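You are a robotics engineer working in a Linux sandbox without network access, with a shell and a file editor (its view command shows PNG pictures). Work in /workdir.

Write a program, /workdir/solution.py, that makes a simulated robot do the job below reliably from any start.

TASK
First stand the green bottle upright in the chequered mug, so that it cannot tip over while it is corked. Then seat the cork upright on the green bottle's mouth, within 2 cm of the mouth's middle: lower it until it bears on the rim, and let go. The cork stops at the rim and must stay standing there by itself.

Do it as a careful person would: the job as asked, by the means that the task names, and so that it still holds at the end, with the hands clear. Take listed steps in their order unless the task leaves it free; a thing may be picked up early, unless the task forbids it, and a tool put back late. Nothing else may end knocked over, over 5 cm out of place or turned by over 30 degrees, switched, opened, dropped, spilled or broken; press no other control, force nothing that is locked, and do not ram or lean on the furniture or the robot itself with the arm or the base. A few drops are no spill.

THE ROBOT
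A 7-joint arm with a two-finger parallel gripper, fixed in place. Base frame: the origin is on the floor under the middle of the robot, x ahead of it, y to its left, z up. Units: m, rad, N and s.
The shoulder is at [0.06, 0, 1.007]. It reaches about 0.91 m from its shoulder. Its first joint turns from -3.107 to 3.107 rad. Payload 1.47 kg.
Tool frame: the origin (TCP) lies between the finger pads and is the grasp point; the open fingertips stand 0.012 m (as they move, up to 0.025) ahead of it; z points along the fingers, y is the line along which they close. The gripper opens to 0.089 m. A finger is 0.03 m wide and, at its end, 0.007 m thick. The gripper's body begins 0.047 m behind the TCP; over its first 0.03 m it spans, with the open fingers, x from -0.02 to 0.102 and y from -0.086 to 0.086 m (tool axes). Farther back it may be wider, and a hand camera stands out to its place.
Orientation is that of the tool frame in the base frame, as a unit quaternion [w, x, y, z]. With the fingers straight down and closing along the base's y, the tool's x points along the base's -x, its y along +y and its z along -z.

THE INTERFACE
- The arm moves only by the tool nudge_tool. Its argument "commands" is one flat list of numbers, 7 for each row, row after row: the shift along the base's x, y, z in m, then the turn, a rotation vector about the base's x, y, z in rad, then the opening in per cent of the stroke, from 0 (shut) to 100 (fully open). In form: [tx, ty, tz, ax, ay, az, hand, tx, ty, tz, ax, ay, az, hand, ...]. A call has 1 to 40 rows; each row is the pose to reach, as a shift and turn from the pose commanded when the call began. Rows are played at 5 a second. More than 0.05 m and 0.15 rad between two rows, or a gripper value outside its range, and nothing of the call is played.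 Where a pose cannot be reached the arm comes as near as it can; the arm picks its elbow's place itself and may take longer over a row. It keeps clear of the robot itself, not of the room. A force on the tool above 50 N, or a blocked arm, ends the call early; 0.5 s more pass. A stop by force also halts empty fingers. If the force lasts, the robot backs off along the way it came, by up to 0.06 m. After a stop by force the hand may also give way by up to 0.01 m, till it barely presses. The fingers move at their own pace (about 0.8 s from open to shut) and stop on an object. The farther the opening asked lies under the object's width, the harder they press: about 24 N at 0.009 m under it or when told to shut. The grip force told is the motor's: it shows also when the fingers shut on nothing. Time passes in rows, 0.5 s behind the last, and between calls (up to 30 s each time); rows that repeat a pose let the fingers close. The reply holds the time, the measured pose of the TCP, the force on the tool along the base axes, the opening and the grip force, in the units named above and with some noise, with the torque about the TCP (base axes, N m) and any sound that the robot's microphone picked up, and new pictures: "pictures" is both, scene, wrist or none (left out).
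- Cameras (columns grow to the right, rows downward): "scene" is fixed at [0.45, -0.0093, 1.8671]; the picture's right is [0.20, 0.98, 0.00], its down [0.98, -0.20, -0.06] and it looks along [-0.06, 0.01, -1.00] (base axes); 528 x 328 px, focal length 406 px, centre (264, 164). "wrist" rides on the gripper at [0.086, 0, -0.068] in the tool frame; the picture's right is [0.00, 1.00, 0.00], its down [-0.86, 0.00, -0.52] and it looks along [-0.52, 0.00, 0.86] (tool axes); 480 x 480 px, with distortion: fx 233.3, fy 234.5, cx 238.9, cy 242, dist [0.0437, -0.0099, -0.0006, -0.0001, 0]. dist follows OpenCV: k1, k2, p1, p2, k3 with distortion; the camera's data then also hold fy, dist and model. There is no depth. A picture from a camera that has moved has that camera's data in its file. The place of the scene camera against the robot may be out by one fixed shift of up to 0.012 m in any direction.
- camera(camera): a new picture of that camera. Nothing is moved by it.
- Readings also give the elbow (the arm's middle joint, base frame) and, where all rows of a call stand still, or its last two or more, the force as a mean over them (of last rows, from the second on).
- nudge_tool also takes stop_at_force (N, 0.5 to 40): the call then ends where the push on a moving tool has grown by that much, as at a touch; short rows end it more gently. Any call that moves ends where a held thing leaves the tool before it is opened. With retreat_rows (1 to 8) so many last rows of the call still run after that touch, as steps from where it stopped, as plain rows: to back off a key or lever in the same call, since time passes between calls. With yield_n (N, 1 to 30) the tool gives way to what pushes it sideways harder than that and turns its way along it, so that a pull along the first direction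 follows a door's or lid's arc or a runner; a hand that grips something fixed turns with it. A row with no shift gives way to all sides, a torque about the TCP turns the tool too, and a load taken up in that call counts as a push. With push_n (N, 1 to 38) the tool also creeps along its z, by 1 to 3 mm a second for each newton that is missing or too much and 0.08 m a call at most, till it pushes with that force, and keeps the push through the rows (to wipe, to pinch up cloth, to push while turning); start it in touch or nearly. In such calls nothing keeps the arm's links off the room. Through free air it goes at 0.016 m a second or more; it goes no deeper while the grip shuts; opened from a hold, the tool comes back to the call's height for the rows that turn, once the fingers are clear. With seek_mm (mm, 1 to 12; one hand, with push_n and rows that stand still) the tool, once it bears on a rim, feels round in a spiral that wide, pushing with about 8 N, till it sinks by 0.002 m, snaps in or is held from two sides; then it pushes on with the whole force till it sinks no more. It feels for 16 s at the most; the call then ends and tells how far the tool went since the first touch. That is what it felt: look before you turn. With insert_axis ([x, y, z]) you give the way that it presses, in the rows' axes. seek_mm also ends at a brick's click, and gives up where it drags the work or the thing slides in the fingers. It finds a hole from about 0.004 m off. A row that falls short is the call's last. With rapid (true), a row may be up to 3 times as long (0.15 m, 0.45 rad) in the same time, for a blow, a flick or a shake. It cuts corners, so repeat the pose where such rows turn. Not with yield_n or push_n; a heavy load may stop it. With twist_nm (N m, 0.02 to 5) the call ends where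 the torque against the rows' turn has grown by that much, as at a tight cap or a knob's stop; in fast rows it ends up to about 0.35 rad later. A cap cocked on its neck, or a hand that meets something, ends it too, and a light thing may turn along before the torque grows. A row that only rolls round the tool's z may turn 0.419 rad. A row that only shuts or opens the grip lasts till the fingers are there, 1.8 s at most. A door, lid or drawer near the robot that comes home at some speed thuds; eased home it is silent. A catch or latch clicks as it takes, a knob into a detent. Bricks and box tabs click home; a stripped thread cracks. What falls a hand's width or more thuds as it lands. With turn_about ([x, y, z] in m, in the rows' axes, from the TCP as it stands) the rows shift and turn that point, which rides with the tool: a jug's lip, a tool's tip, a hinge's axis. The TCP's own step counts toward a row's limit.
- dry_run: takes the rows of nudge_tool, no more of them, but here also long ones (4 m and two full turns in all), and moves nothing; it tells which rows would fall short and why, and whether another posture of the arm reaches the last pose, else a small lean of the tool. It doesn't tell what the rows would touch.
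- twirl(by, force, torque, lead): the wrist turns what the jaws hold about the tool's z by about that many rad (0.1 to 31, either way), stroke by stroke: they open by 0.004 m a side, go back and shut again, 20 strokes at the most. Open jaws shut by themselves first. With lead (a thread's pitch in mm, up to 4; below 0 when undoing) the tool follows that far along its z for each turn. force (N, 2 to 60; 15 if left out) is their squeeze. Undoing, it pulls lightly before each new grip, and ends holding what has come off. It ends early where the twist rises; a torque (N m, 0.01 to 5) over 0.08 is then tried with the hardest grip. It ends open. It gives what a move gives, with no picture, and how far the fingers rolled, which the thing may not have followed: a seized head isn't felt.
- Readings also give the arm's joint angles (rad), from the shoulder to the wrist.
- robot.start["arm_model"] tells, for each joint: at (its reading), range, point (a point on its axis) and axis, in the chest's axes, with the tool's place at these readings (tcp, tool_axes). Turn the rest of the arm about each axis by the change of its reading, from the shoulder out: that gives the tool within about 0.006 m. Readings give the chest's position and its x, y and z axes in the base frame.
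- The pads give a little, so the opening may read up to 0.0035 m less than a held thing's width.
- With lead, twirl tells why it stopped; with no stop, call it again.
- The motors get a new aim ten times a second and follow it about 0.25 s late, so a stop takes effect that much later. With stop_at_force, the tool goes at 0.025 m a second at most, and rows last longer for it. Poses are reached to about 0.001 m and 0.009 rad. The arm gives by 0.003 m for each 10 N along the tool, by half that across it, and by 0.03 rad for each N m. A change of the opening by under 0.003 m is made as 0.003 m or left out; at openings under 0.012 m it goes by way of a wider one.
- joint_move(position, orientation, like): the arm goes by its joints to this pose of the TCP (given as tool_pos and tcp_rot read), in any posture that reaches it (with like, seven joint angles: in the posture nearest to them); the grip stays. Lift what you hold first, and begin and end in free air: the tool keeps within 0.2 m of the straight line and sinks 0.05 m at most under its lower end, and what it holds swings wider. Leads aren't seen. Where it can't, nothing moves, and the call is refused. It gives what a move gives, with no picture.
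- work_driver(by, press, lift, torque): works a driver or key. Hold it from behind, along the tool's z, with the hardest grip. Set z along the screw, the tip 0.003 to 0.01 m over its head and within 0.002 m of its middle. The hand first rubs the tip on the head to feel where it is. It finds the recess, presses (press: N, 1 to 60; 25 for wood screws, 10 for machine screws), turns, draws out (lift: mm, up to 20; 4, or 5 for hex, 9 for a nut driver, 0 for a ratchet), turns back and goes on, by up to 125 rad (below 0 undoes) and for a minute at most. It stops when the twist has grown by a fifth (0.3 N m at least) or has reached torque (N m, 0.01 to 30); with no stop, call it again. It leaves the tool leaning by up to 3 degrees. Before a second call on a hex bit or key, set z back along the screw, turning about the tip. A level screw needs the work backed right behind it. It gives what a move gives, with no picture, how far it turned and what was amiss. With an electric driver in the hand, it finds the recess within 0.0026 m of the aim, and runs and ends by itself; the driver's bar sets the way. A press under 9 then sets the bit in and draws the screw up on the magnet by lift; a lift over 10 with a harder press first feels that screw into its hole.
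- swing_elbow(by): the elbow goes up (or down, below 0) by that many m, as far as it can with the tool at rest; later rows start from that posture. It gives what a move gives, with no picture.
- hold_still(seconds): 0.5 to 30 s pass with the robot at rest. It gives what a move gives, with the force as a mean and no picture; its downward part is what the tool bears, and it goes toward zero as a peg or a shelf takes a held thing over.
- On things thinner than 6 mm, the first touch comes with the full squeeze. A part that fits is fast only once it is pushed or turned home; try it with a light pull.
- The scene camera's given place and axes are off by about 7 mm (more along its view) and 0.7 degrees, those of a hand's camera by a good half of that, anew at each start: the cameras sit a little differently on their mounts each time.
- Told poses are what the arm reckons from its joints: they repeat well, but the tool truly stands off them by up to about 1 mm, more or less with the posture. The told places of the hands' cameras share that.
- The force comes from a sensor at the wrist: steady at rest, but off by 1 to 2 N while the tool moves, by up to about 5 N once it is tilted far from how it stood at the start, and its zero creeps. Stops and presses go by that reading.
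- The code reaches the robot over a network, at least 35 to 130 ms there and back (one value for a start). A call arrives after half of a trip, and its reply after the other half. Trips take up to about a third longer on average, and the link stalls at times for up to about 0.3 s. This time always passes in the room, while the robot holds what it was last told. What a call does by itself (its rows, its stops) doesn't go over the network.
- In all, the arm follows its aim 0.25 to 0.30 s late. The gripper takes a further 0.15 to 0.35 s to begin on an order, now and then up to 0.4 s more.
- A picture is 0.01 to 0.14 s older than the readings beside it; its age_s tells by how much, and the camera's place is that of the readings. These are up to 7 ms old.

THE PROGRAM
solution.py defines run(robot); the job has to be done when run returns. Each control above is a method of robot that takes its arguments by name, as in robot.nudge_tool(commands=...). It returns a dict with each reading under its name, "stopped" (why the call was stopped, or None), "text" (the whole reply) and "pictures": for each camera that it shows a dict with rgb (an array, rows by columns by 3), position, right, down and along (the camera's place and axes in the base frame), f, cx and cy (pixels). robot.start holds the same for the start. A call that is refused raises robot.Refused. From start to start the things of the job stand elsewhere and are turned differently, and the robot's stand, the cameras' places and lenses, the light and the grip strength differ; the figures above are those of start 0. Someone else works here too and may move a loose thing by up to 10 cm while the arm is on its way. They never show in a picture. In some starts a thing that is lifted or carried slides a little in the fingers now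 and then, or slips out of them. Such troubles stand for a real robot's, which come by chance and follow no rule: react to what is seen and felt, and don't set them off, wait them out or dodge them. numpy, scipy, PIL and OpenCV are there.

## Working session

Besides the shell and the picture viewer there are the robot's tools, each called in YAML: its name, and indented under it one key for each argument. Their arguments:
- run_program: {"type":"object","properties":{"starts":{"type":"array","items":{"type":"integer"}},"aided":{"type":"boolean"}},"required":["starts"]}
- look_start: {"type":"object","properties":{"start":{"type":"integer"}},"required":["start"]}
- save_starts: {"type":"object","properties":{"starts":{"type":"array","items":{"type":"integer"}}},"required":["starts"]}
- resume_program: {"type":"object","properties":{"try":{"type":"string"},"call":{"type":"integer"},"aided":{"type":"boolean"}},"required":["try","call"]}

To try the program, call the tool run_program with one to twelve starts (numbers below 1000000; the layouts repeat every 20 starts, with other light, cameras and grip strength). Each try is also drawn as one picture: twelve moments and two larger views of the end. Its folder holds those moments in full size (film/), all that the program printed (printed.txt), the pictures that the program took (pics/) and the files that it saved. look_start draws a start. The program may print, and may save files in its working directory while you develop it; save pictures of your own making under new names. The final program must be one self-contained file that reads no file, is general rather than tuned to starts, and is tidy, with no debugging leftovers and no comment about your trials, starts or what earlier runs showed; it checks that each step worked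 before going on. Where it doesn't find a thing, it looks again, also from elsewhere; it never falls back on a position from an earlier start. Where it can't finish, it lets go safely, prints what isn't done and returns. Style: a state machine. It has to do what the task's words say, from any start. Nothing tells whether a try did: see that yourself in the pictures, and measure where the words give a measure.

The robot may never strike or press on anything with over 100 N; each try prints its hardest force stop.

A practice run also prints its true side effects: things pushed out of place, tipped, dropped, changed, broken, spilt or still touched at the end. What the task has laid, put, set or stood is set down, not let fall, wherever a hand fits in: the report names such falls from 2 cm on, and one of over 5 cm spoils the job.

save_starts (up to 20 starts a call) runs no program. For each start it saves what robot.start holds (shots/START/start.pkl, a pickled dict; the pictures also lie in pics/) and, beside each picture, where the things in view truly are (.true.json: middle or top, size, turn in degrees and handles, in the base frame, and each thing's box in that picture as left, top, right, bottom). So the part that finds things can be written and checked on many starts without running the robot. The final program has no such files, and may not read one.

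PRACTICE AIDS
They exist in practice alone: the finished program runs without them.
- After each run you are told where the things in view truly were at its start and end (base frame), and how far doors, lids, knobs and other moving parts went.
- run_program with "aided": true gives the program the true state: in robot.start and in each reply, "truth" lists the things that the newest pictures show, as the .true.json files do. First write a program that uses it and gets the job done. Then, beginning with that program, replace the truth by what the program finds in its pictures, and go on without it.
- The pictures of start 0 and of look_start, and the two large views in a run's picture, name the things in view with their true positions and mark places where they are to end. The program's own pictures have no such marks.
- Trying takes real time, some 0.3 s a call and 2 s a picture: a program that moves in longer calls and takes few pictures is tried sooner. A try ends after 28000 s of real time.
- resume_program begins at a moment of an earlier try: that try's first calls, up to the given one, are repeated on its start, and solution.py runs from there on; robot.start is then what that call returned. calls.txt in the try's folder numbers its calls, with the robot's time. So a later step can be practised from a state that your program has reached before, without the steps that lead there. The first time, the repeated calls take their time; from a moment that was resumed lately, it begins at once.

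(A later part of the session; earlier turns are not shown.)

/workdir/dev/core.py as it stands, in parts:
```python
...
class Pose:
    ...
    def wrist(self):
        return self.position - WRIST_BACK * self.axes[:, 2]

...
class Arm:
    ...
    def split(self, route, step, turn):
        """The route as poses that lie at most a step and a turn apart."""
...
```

View /workdir/runs/031_start8006/film.png

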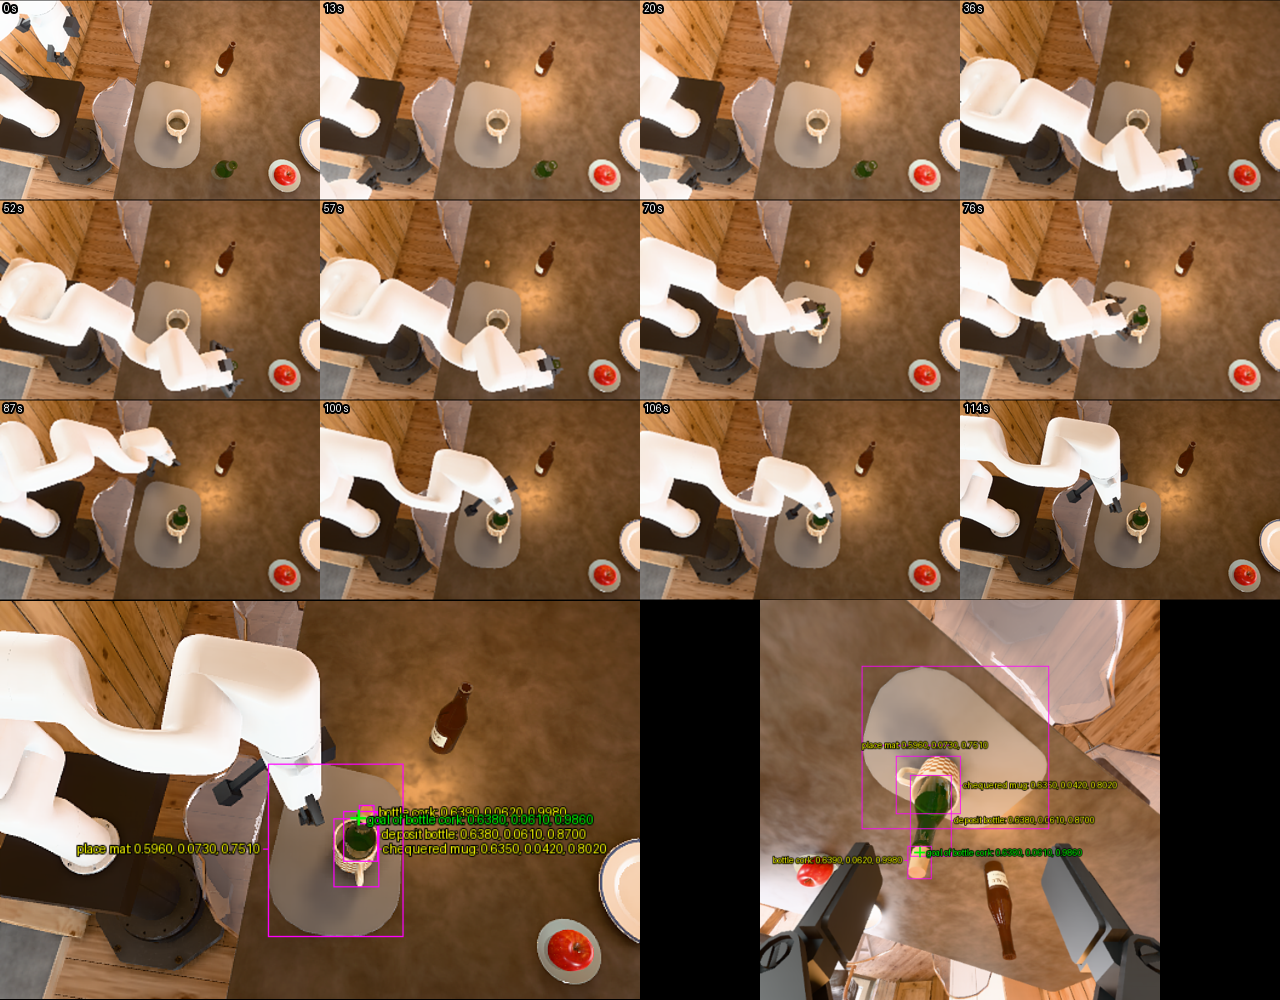

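```bash
cd /workdir; ls runs/031_start8007/pics | head -60; ls runs/031_start8008/pics | wc -l; python3 - <<'E'
from PIL import Image
import glob
rows=[]
for s,idx in ((8007,range(11,17)),(8008,range(11,20))):
    fs=sorted(glob.glob(f'runs/031_start{s}/pics/*wrist.png')+glob.glob(f'runs/031_start{s}/pics/*wrist.jpg'))
    print(s,len(fs),[f.split('/')[-1] for f in fs])
E
```

```text
000_scene.json
000_scene.png
000_wrist.json
000_wrist.png
003_wrist.json
003_wrist.png
006_wrist.json
006_wrist.png
008_wrist.json
008_wrist.png
012_wrist.json
012_wrist.png
015_wrist.json
015_wrist.png
018_wrist.json
018_wrist.png
022_wrist.json
022_wrist.png
024_wrist.json
024_wrist.png
028_wrist.json
028_wrist.png
034_wrist.json
034_wrist.png
037_wrist.json
037_wrist.png
040_wrist.json
040_wrist.png
043_wrist.json
043_wrist.png
048_wrist.json
048_wrist.png
050_wrist.json
050_wrist.png
054_wrist.json
054_wrist.png
058_wrist.json
058_wrist.png
060_wrist.json
060_wrist.png
062_wrist.json
062_wrist.png
069_wrist.json
069_wrist.png
071_wrist.json
071_wrist.png
52
8007 22 ['000_wrist.png', '003_wrist.png', '006_wrist.png', '008_wrist.png', '012_wrist.png', '015_wrist.png', '018_wrist.png', '022_wrist.png', '024_wrist.png', '028_wrist.png', '034_wrist.png', '037_wrist.png', '040_wrist.png', '043_wrist.png', '048_wrist.png', '050_wrist.png', '054_wrist.png', '058_wrist.png', '060_wrist.png', '062_wrist.png', '069_wrist.png', '071_wrist.png']
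8008 25 ['000_wrist.png', '003_wrist.png', '006_wrist.png', '008_wrist.png', '012_wrist.png', '015_wrist.png', '018_wrist.png', '022_wrist.png', '024_wrist.png', '028_wrist.png', '034_wrist.png', '037_wrist.png', '040_wrist.png', '043_wrist.png', '048_wrist.png', '051_wrist.png', '054_wrist.png', '058_wrist.png', '061_wrist.png', '064_wrist.png', '068_wrist.png', '070_wrist.png', '072_wrist.png', '079_wrist.png', '081_wrist.png']
```

```bash
cd /workdir; python3 - <<'E'
from PIL import Image, ImageDraw
sets={8007:['040','043','048','050'],8008:['040','043','048','051','054','058','061','064']}
W=360
tiles=[(s,k) for s,ks in sets.items() for k in ks]
im=Image.new('RGB',(W*4,W*3))
for i,(s,k) in enumerate(tiles):
    t=Image.open(f'runs/031_start{s}/pics/{k}_wrist.png').convert('RGB').resize((W,W))
    ImageDraw.Draw(t).text((4,4),f'{s} {k}',fill=(255,255,0))
    im.paste(t,((i%4)*W,(i//4)*W))
im.save('dev/look031.png')
E
```

```text
(no output)
```

View /workdir/dev/look031.png

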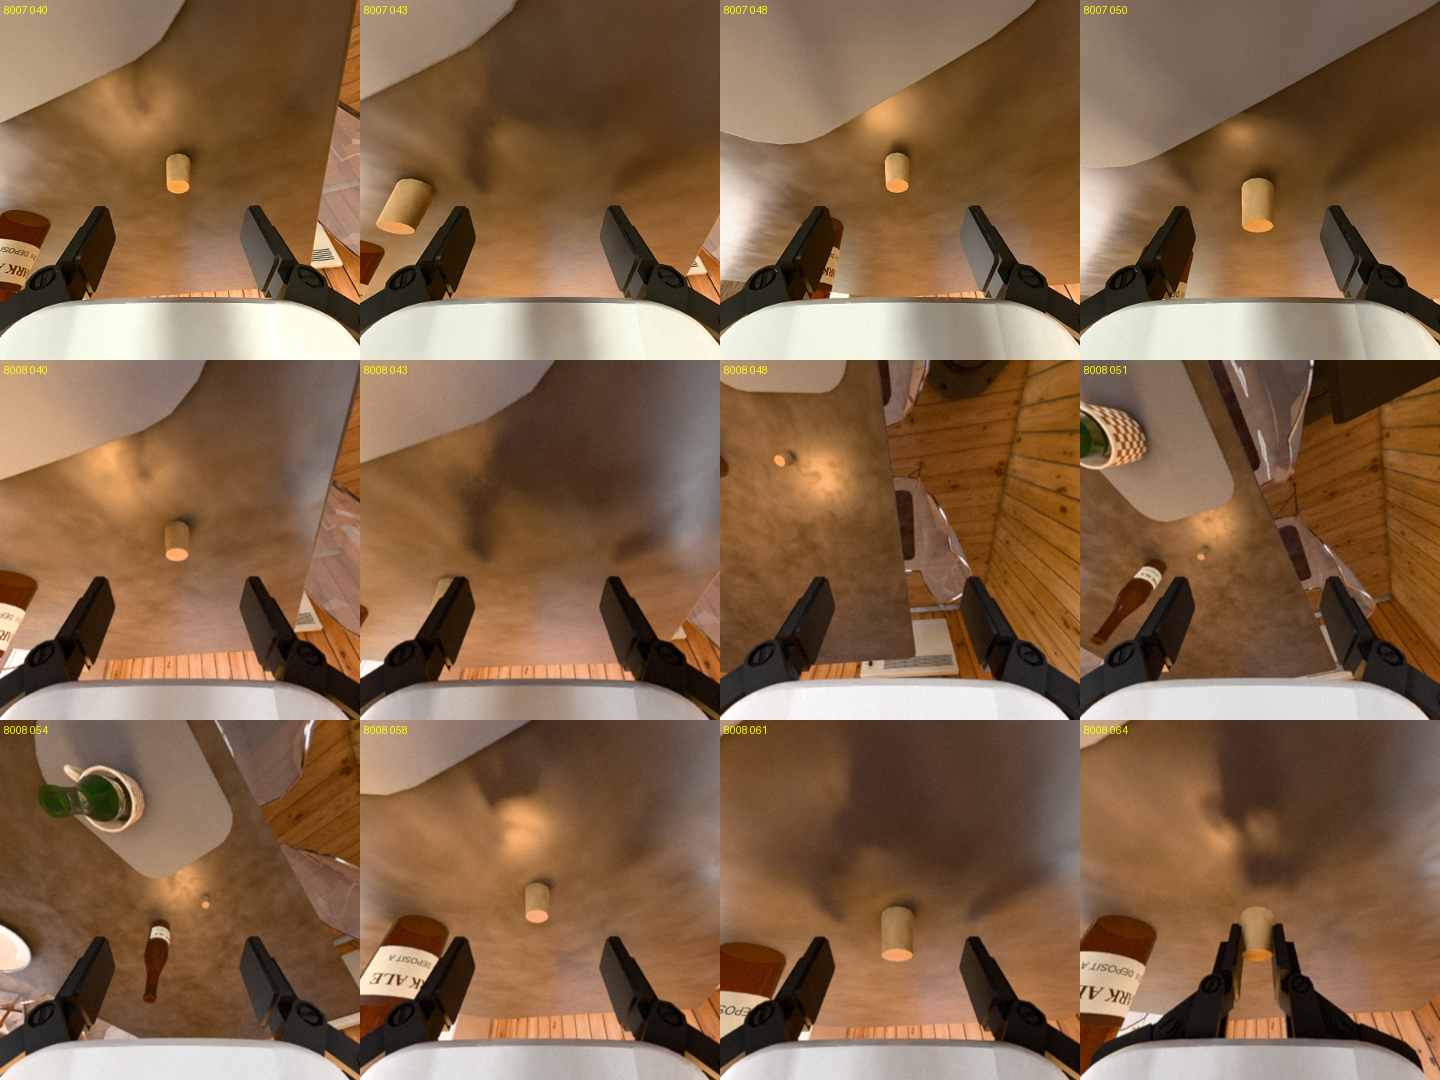

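run_program:
  starts: [8012,8013,8014,8015,8016,8017,8018,8019,8020,8021,8022,8023]

```text
start 8012: the program ran to its end; ended at 118 s after 73 calls; force stops 0; side effects: none; picture: runs/032_start8012/film.png
truly, at the start (base frame, m): deposit bottle middle [0.794, -0.12, 0.862], turned -149.0 degrees; table mug top [0.58, 0.11, 0.758], turned -75.0 degrees; bottle cork middle [0.5, 0.4, 0.765], turned -90.0 degrees; chequered mug middle [0.585, 0.092, 0.802], turned -75.0 degrees; place mat middle [0.546, 0.123, 0.751], turned -90.0 degrees
truly, at the end (base frame, m): deposit bottle middle [0.584, 0.111, 0.87], turned -131.0 degrees; bottle cork middle [0.585, 0.112, 0.998], turned -101.0 degrees; chequered mug middle [0.585, 0.092, 0.802], turned -75.0 degrees; place mat middle [0.546, 0.123, 0.751], turned -90.0 degrees
The cork has slipped out of the fingers.
The green bottle stands in the mug and the cork stands on its mouth.

start 8013: the program ran to its end; ended at 99 s after 67 calls; force stops 0; side effects: none; picture: runs/032_start8013/film.png
truly, at the start (base frame, m): deposit bottle middle [0.543, -0.352, 0.862], turned 62.0 degrees; table mug top [0.63, 0.06, 0.758], turned -75.0 degrees; bottle cork middle [0.55, 0.35, 0.765], turned -90.0 degrees
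truly, at the end (base frame, m): deposit bottle middle [0.629, 0.059, 0.87], turned 104.0 degrees; bottle cork middle [0.628, 0.059, 0.998], turned -125.0 degrees; chequered mug middle [0.635, 0.042, 0.802], turned -75.0 degrees; place mat middle [0.596, 0.074, 0.751], turned -90.0 degrees
The green bottle stands in the mug and the cork stands on its mouth.

start 8014: the program ran to its end; ended at 80 s after 52 calls; force stops 0; side effects: none; picture: runs/032_start8014/film.png
truly, at the start (base frame, m): deposit bottle middle [0.406, -0.226, 0.862], turned -64.0 degrees; table mug top [0.58, 0.06, 0.758], turned -75.0 degrees; bottle cork middle [0.5, 0.35, 0.765], turned -90.0 degrees
truly, at the end (base frame, m): deposit bottle middle [0.581, 0.058, 0.87], turned -25.0 degrees; bottle cork middle [0.582, 0.058, 0.998], turned -122.0 degrees; chequered mug middle [0.585, 0.042, 0.802], turned -75.0 degrees; place mat middle [0.546, 0.073, 0.751], turned -90.0 degrees
The green bottle stands in the mug and the cork stands on its mouth.

start 8015: the program ran to its end; ended at 149 s after 97 calls; force stops 0; side effects: none; picture: runs/032_start8015/film.png
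truly, at the start (base frame, m): deposit bottle middle [0.499, -0.326, 0.862], turned 78.0 degrees; table mug top [0.58, 0.06, 0.758], turned -75.0 degrees; bottle cork middle [0.5, 0.35, 0.765], turned -90.0 degrees
truly, at the end (base frame, m): deposit bottle middle [0.579, 0.061, 0.87], turned 115.0 degrees; bottle cork middle [0.578, 0.06, 0.998], turned -124.0 degrees; chequered mug middle [0.585, 0.042, 0.802], turned -75.0 degrees; place mat middle [0.546, 0.073, 0.751], turned -90.0 degrees
The green bottle stands in the mug and the cork stands on its mouth.

start 8016: the program ran to its end; ended at 86 s after 54 calls; force stops 0; side effects: none; picture: runs/032_start8016/film.png
truly, at the start (base frame, m): deposit bottle middle [0.726, -0.268, 0.862], turned -129.0 degrees; table mug top [0.58, 0.01, 0.758], turned -75.0 degrees; bottle cork middle [0.5, 0.3, 0.765], turned -90.0 degrees; chequered mug middle [0.585, -0.008, 0.802], turned -75.0 degrees; place mat middle [0.546, 0.024, 0.751], turned -90.0 degrees
truly, at the end (base frame, m): deposit bottle middle [0.578, 0.007, 0.87], turned -106.0 degrees; bottle cork middle [0.58, 0.008, 0.998], turned -124.0 degrees; chequered mug middle [0.585, -0.008, 0.802], turned -75.0 degrees; place mat middle [0.546, 0.024, 0.751], turned -90.0 degrees
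The green bottle stands in the mug and the cork stands on its mouth.

start 8017: the program ran to its end; ended at 91 s after 55 calls; force stops 0; side effects: none; picture: runs/032_start8017/film.png
truly, at the start (base frame, m): deposit bottle middle [0.708, -0.365, 0.862], turned -90.0 degrees; table mug top [0.63, 0.01, 0.758], turned -75.0 degrees; bottle cork middle [0.55, 0.3, 0.765], turned -90.0 degrees
truly, at the end (base frame, m): deposit bottle middle [0.636, 0.01, 0.87], turned -54.0 degrees; bottle cork middle [0.637, 0.01, 0.998], turned -121.0 degrees; chequered mug middle [0.635, -0.008, 0.802], turned -75.0 degrees; place mat middle [0.596, 0.023, 0.751], turned -90.0 degrees
The green bottle stands in the mug and the cork stands on its mouth.

start 8018: the program ran to its end; ended at 83 s after 52 calls; force stops 0; side effects: none; picture: runs/032_start8018/film.png
truly, at the start (base frame, m): deposit bottle middle [0.574, -0.383, 0.862], turned 73.0 degrees; table mug top [0.58, 0.06, 0.758], turned -75.0 degrees; bottle cork middle [0.5, 0.35, 0.765], turned -90.0 degrees
truly, at the end (base frame, m): deposit bottle middle [0.579, 0.057, 0.87], turned 116.0 degrees; bottle cork middle [0.58, 0.057, 0.998], turned -122.0 degrees; chequered mug middle [0.585, 0.042, 0.802], turned -75.0 degrees; place mat middle [0.546, 0.073, 0.751], turned -90.0 degrees
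The green bottle stands in the mug and the cork stands on its mouth.

start 8019: the program ran to its end; ended at 98 s after 58 calls; force stops 0; side effects: none; picture: runs/032_start8019/film.png
truly, at the start (base frame, m): deposit bottle middle [0.575, -0.324, 0.862], turned 99.0 degrees; table mug top [0.63, 0.06, 0.758], turned -75.0 degrees; bottle cork middle [0.55, 0.35, 0.765], turned -90.0 degrees
truly, at the end (base frame, m): deposit bottle middle [0.631, 0.06, 0.87], turned 138.0 degrees; bottle cork middle [0.632, 0.061, 0.998], turned -112.0 degrees; chequered mug middle [0.635, 0.042, 0.802], turned -75.0 degrees; place mat middle [0.596, 0.074, 0.751], turned -90.0 degrees
The green bottle stands in the mug and the cork stands on its mouth.

start 8020: the program ran to its end; ended at 83 s after 52 calls; force stops 0; side effects: none; picture: runs/032_start8020/film.png
truly, at the start (base frame, m): deposit bottle middle [0.5, -0.268, 0.862], turned 175.0 degrees; table mug top [0.63, 0.11, 0.758], turned -75.0 degrees; bottle cork middle [0.55, 0.4, 0.765], turned -90.0 degrees
truly, at the end (base frame, m): deposit bottle middle [0.629, 0.109, 0.87], turned -142.0 degrees; bottle cork middle [0.629, 0.11, 0.998], turned -118.0 degrees; chequered mug middle [0.635, 0.092, 0.802], turned -75.0 degrees; place mat middle [0.596, 0.123, 0.751], turned -90.0 degrees
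The green bottle stands in the mug and the cork stands on its mouth.

start 8021: the program ran to its end; ended at 126 s after 78 calls; force stops 0; side effects: none; picture: runs/032_start8021/film.png
truly, at the start (base frame, m): deposit bottle middle [0.802, -0.232, 0.862], turned -111.0 degrees; table mug top [0.58, 0.01, 0.758], turned -75.0 degrees; bottle cork middle [0.5, 0.3, 0.765], turned -90.0 degrees
truly, at the end (base frame, m): deposit bottle middle [0.583, 0.01, 0.87], turned -88.0 degrees; bottle cork middle [0.584, 0.011, 0.998], turned -123.0 degrees; chequered mug middle [0.585, -0.008, 0.802], turned -75.0 degrees; place mat middle [0.546, 0.023, 0.751], turned -90.0 degrees
The green bottle stands in the mug and the cork stands on its mouth.

start 8022: the program ran to its end; ended at 90 s after 52 calls; force stops 0; side effects: none; picture: runs/032_start8022/film.png
truly, at the start (base frame, m): deposit bottle middle [0.842, -0.147, 0.862], turned -162.0 degrees; table mug top [0.63, 0.06, 0.758], turned -75.0 degrees; bottle cork middle [0.55, 0.35, 0.765], turned -90.0 degrees
truly, at the end (base frame, m): deposit bottle middle [0.632, 0.061, 0.87], turned -143.0 degrees; bottle cork middle [0.632, 0.061, 0.998], turned -120.0 degrees; chequered mug middle [0.635, 0.042, 0.802], turned -75.0 degrees; place mat middle [0.596, 0.073, 0.751], turned -90.0 degrees
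The green bottle stands in the mug and the cork stands on its mouth.

start 8023: the program ran to its end; ended at 97 s after 65 calls; force stops 0; side effects: none; picture: runs/032_start8023/film.png
truly, at the start (base frame, m): deposit bottle middle [0.432, -0.237, 0.862], turned -28.0 degrees; table mug top [0.58, 0.11, 0.758], turned -75.0 degrees; bottle cork middle [0.5, 0.4, 0.765], turned -90.0 degrees
truly, at the end (base frame, m): deposit bottle middle [0.581, 0.108, 0.87], turned 13.0 degrees; bottle cork middle [0.582, 0.108, 0.998], turned -119.0 degrees; chequered mug middle [0.585, 0.092, 0.802], turned -75.0 degrees; place mat middle [0.546, 0.123, 0.751], turned -90.0 degrees
The green bottle stands in the mug and the cork stands on its mouth.
```

```bash
cd /workdir; for s in 8012 8013 8015 8017 8019 8021 8023; do echo "=== $s"; awk '{k=substr($4,1,1); printf "%s:%s%s ", $1,$2,k} END {print ""}' runs/032_start$s/calls.txt; done; md5sum solution.py runs/032_start8023/solution.py; awk 'length>100' solution.py | wc -l; grep -nE "open\(|pickle|truth|np\.load|imread|imwrite|time\.sleep" solution.py
```

```text
=== 8012
1:6.3j 2:7.5n 3:7.6c 4:10.0n 5:10.1c 6:12.5n 7:12.6c 8:20.0d 9:24.0n 10:24.0c 11:29.6n 12:29.6c 13:32.1n 14:33.5n 15:33.6c 16:33.8d 17:37.2n 18:37.2c 19:39.6n 20:39.7c 21:44.4n 22:45.9n 23:46.0c 24:48.1n 25:49.9n 26:51.7n 27:55.1n 28:55.1c 29:56.7n 30:56.8c 31:57.2d 32:61.6n 33:61.6c 34:64.5n 35:64.6c 36:66.8n 37:68.2n 38:68.2c 39:68.4d 40:70.8n 41:73.0n 42:75.2n 43:75.2d 44:76.2n 45:76.3c 46:76.4d 47:78.6n 48:78.6c 49:78.7d 50:80.9n 51:80.9c 52:88.2d 53:91.7n 54:91.8c 55:95.1n 56:95.2c 57:98.0n 58:99.4n 59:99.5c 60:99.6d 61:104.2n 62:104.2c 63:105.9n 64:106.0c 65:108.9n 66:109.0c 67:111.0n 68:112.8n 69:114.6n 70:116.6n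 71:116.6c 72:118.2n 73:118.3c 
=== 8013
1:2.2j 2:3.5n 3:3.5c 4:6.0n 5:6.1c 6:8.5n 7:8.6c 8:16.1d 9:18.5n 10:18.6c 11:22.3n 12:22.4c 13:24.7n 14:26.1n 15:26.2c 16:26.6d 17:30.4n 18:30.5c 19:33.1n 20:33.2c 21:38.2n 22:40.6n 23:40.6c 24:42.8n 25:44.6n 26:46.4n 27:48.6n 28:48.7c 29:50.4n 30:50.4c 31:50.9d 32:55.1n 33:55.1c 34:58.3n 35:58.4c 36:60.1n 37:60.1d 38:63.8n 39:63.8c 40:63.9d 41:66.1n 42:66.2c 43:66.3d 44:68.5n 45:68.6c 46:70.0d 47:73.5n 48:73.5c 49:76.4n 50:76.5c 51:79.0n 52:80.4n 53:80.5c 54:80.6d 55:85.0n 56:85.1c 57:86.8n 58:86.9c 59:89.8n 60:89.9c 61:92.0n 62:93.8n 63:95.7n 64:97.7n 65:97.8c 66:99.4n 67:99.5c 
=== 8015
1:3.1j 2:4.4n 3:4.5c 4:7.0n 5:7.1c 6:9.7n 7:9.8c 8:17.0d 9:19.2n 10:19.4c 11:23.1n 12:23.2c 13:25.6n 14:27.8n 15:27.9c 16:29.7n 17:29.9c 18:32.8n 19:34.6n 20:36.4n 21:36.8d 22:37.8n 23:37.9c 24:41.7n 25:41.8c 26:44.4n 27:45.8n 28:46.0c 29:47.4n 30:47.5c 31:49.6n 32:51.5n 33:53.5n 34:53.9d 35:55.1n 36:55.2c 37:58.9n 38:59.1c 39:61.8n 40:64.0n 41:64.1c 42:65.8n 43:66.0c 44:68.8n 45:70.7n 46:72.5n 47:72.9d 48:73.9n 49:74.1c 50:77.7n 51:77.9c 52:80.5n 53:81.9n 54:82.0c 55:82.5d 56:86.5n 57:86.6c 58:89.6n 59:89.7c 60:94.7n 61:97.2n 62:97.3c 63:99.5n 64:101.4n 65:103.2n 66:105.3n 67:105.4c 68:107.1n 69:107.2c 70:107.7d 71:112.0n 72:112.1c 73:112.7d 74:116.8n 75:116.9c 76:117.5d 77:121.5n 78:121.7c 79:124.6n 80:124.7c 81:127.6n 82:129.1n 83:129.2c 84:129.4d 85:134.3n 86:134.4c 87:136.1n 88:136.3c 89:139.3n 90:139.4c 91:141.5n 92:143.4n 93:145.2n 94:147.3n 95:147.4c 96:149.1n 97:149.2c 
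=== 8017
1:6.4j 2:7.6n 3:7.6c 4:10.0n 5:10.1c 6:12.5n 7:12.6c 8:19.9d 9:23.1n 10:23.1c 11:28.6n 12:28.6c 13:31.3n 14:32.7n 15:32.7c 16:33.0d 17:36.5n 18:36.6c 19:38.9n 20:39.0c 21:43.6n 22:45.8n 23:45.8c 24:48.0n 25:49.7n 26:51.5n 27:54.9n 28:54.9c 29:56.5n 30:56.6c 31:57.0d 32:61.1n 33:61.2c 34:61.7d 35:65.7n 36:65.8c 37:68.6n 38:68.7c 39:71.1n 40:72.4n 41:72.5c 42:72.6d 43:76.8n 44:76.8c 45:78.5n 46:78.5c 47:81.5n 48:81.5c 49:83.5n 50:85.3n 51:87.1n 52:89.1n 53:89.1c 54:90.7n 55:90.7c 
=== 8019
1:6.4j 2:7.6n 3:7.8c 4:10.3n 5:10.4c 6:12.9n 7:13.0c 8:20.6d 9:23.3n 10:23.5c 11:27.2n 12:27.3c 13:29.9n 14:31.3n 15:31.5c 16:31.9d 17:35.6n 18:35.7c 19:38.6n 20:38.8c 21:43.8n 22:45.9n 23:46.0c 24:48.2n 25:50.1n 26:51.7n 27:54.0n 28:54.1c 29:55.8n 30:55.9c 31:56.4d 32:60.9n 33:61.0c 34:63.9n 35:64.1c 36:66.0n 37:66.3d 38:70.4n 39:70.5c 40:73.4n 41:73.5c 42:76.3n 43:77.8n 44:77.9c 45:78.1d 46:82.8n 47:82.9c 48:84.6n 49:84.8c 50:87.5n 51:87.8c 52:89.9n 53:91.7n 54:93.6n 55:95.7n 56:95.8c 57:97.5n 58:97.6c 
=== 8021
1:3.2j 2:4.4n 3:4.6c 4:7.1n 5:7.2c 6:9.7n 7:9.8c 8:17.0d 9:20.6n 10:20.8c 11:26.3n 12:26.4c 13:29.1n 14:30.5n 15:30.6c 16:32.1n 17:32.2c 18:34.3n 19:36.2n 20:38.0n 21:38.4d 22:39.5n 23:39.6c 24:45.3n 25:45.4c 26:48.0n 27:49.5n 28:49.6c 29:51.1n 30:51.2c 31:53.2n 32:55.1n 33:57.0n 34:57.4d 35:58.4n 36:58.5c 37:64.3n 38:64.5c 39:66.8n 40:68.3n 41:68.4c 42:68.7d 43:72.0n 44:72.1c 45:74.6n 46:74.7c 47:79.6n 48:82.0n 49:82.1c 50:84.3n 51:86.2n 52:88.1n 53:91.6n 54:91.7c 55:93.4n 56:93.5c 57:94.0d 58:98.2n 59:98.4c 60:101.3n 61:101.4c 62:103.8n 63:105.2n 64:105.4c 65:105.6d 66:110.2n 67:110.4c 68:112.2n 69:112.3c 70:115.3n 71:115.5c 72:117.6n 73:119.5n 74:121.3n 75:123.5n 76:123.7c 77:125.4n 78:125.5c 
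=== 8023
1:1.9j 2:3.2n 3:3.2c 4:5.7n 5:5.8c 6:8.2n 7:8.3c 8:15.4d 9:17.6n 10:17.7c 11:21.3n 12:21.4c 13:23.9n 14:26.1n 15:26.1c 16:27.7n 17:27.8c 18:30.6n 19:32.4n 20:34.2n 21:34.5d 22:35.5n 23:35.6c 24:39.2n 25:39.2c 26:41.7n 27:43.1n 28:43.2c 29:43.5d 30:47.4n 31:47.4c 32:50.0n 33:50.1c 34:54.6n 35:56.5n 36:56.5c 37:58.6n 38:60.5n 39:62.3n 40:64.3n 41:64.4c 42:66.0n 43:66.1c 44:66.5d 45:70.9n 46:71.0c 47:73.9n 48:74.0c 49:76.4n 50:77.8n 51:77.9c 52:78.1d 53:82.7n 54:82.8c 55:84.4n 56:84.5c 57:87.3n 58:87.4c 59:89.5n 60:91.3n 61:92.9n 62:94.9n 63:95.0c 64:96.6n 65:96.7c 
b3b9090941978b4fbd33de81995a3397  solution.py
b3b9090941978b4fbd33de81995a3397  runs/032_start8023/solution.py
0
```

View /workdir/runs/032_start8012/film.png

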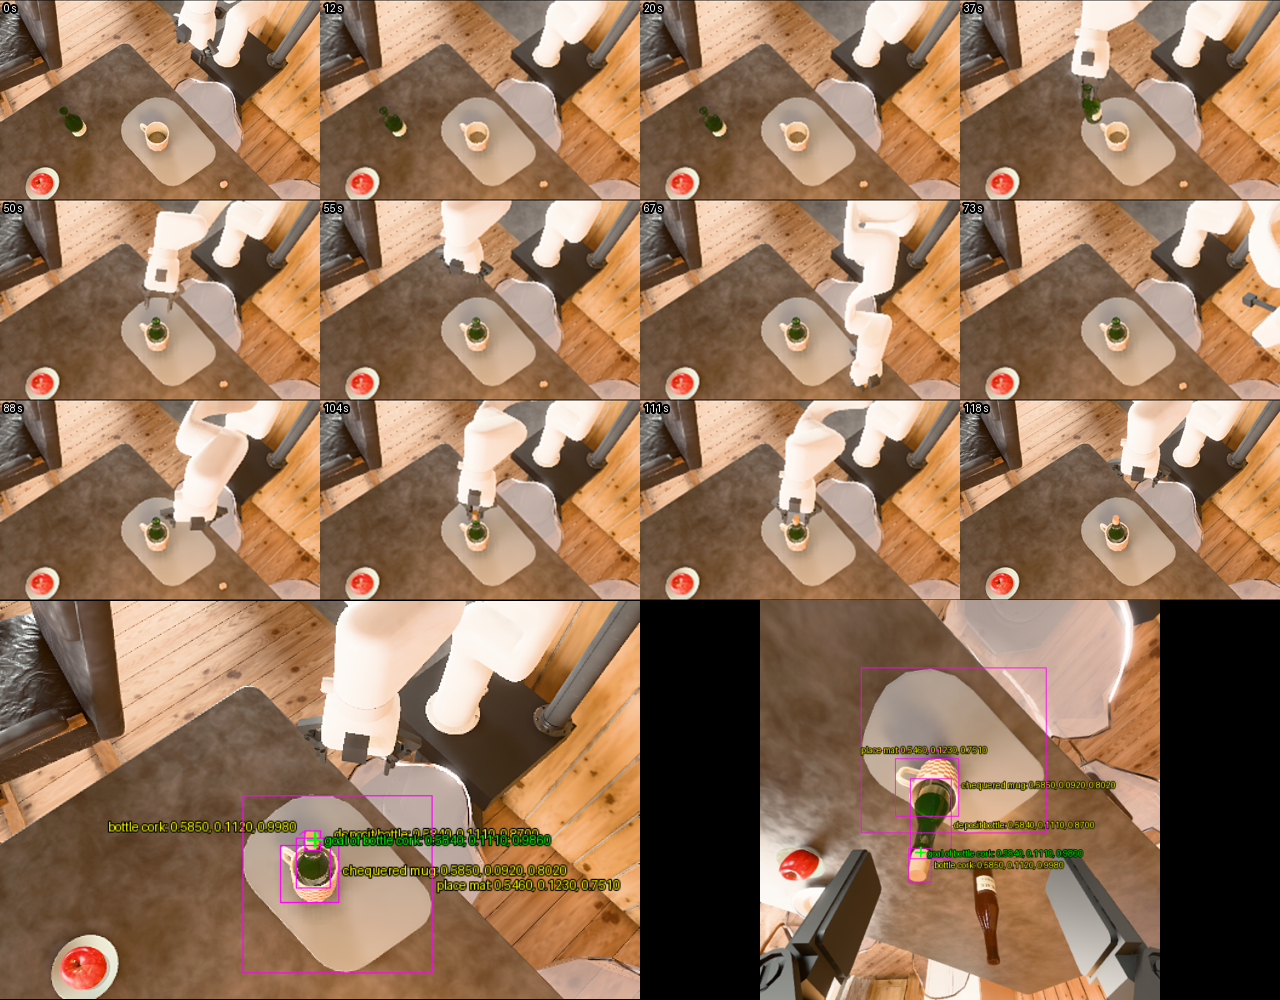

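View /workdir/runs/032_start8015/film.png

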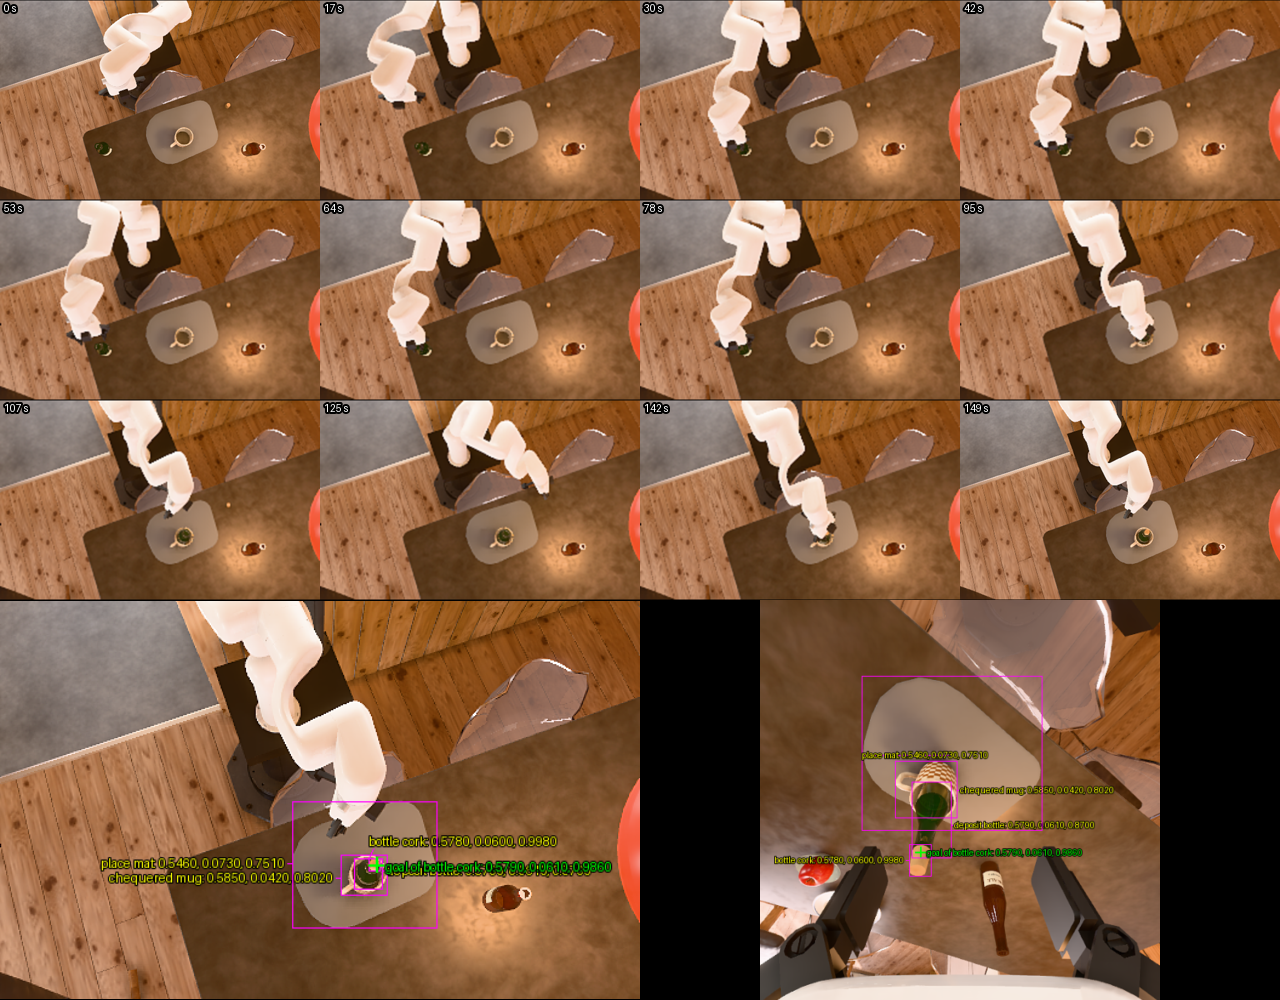

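```bash
cd /workdir; python3 - <<'E'
from PIL import Image, ImageDraw
import glob
want={8013:[33,35,48,50],8015:[72,75,78,80],8017:[33,36,38,41],8019:[33,35,39,41]}
W=340
im=Image.new('RGB',(W*4,W*4))
for r,(s,calls) in enumerate(want.items()):
    cams=[int(l.split()[0]) for l in open(f'runs/032_start{s}/calls.txt') if 'camera' in l]
    fs=sorted(glob.glob(f'runs/032_start{s}/pics/*wrist.png'))[1:]
    assert len(cams)==len(fs),(len(cams),len(fs))
    for c,k in enumerate(calls):
        t=Image.open(fs[cams.index(k)]).convert('RGB').resize((W,W))
        ImageDraw.Draw(t).text((4,4),f'{s} call {k}',fill=(255,255,0))
        im.paste(t,(c*W,r*W))
im.save('dev/look032.png')
E
```

```text
(no output)
```

View /workdir/dev/look032.png

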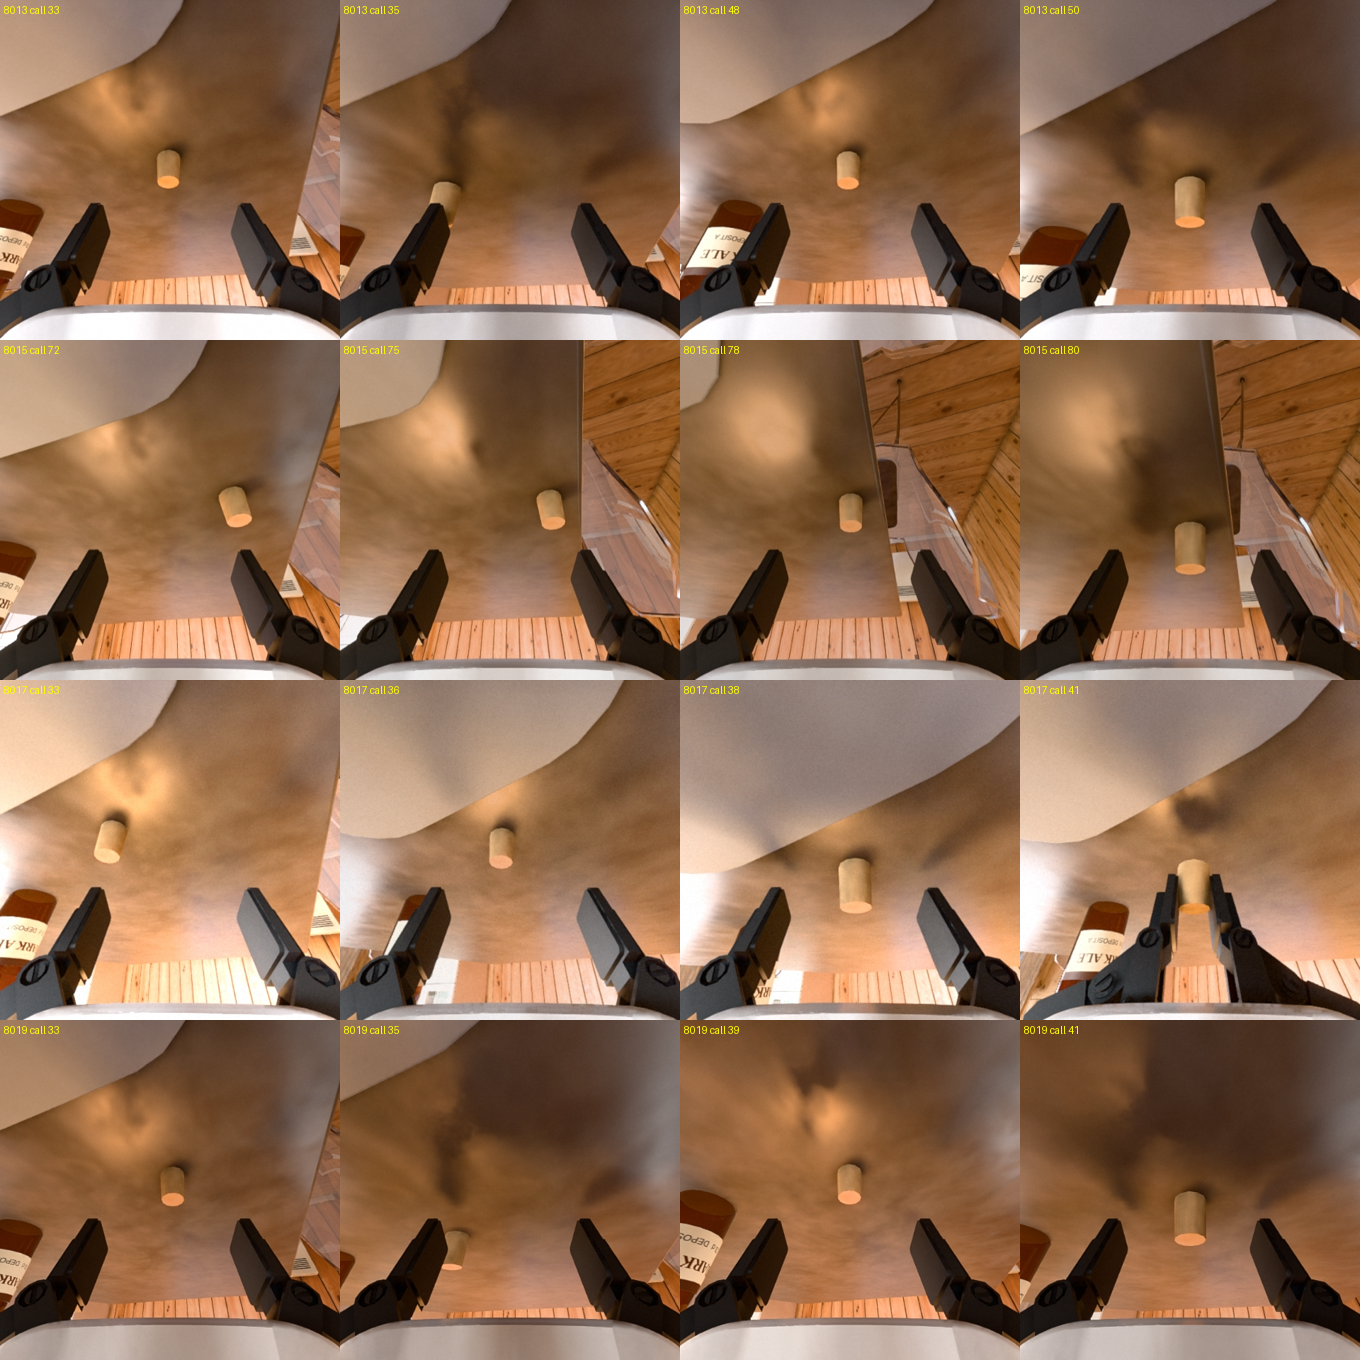

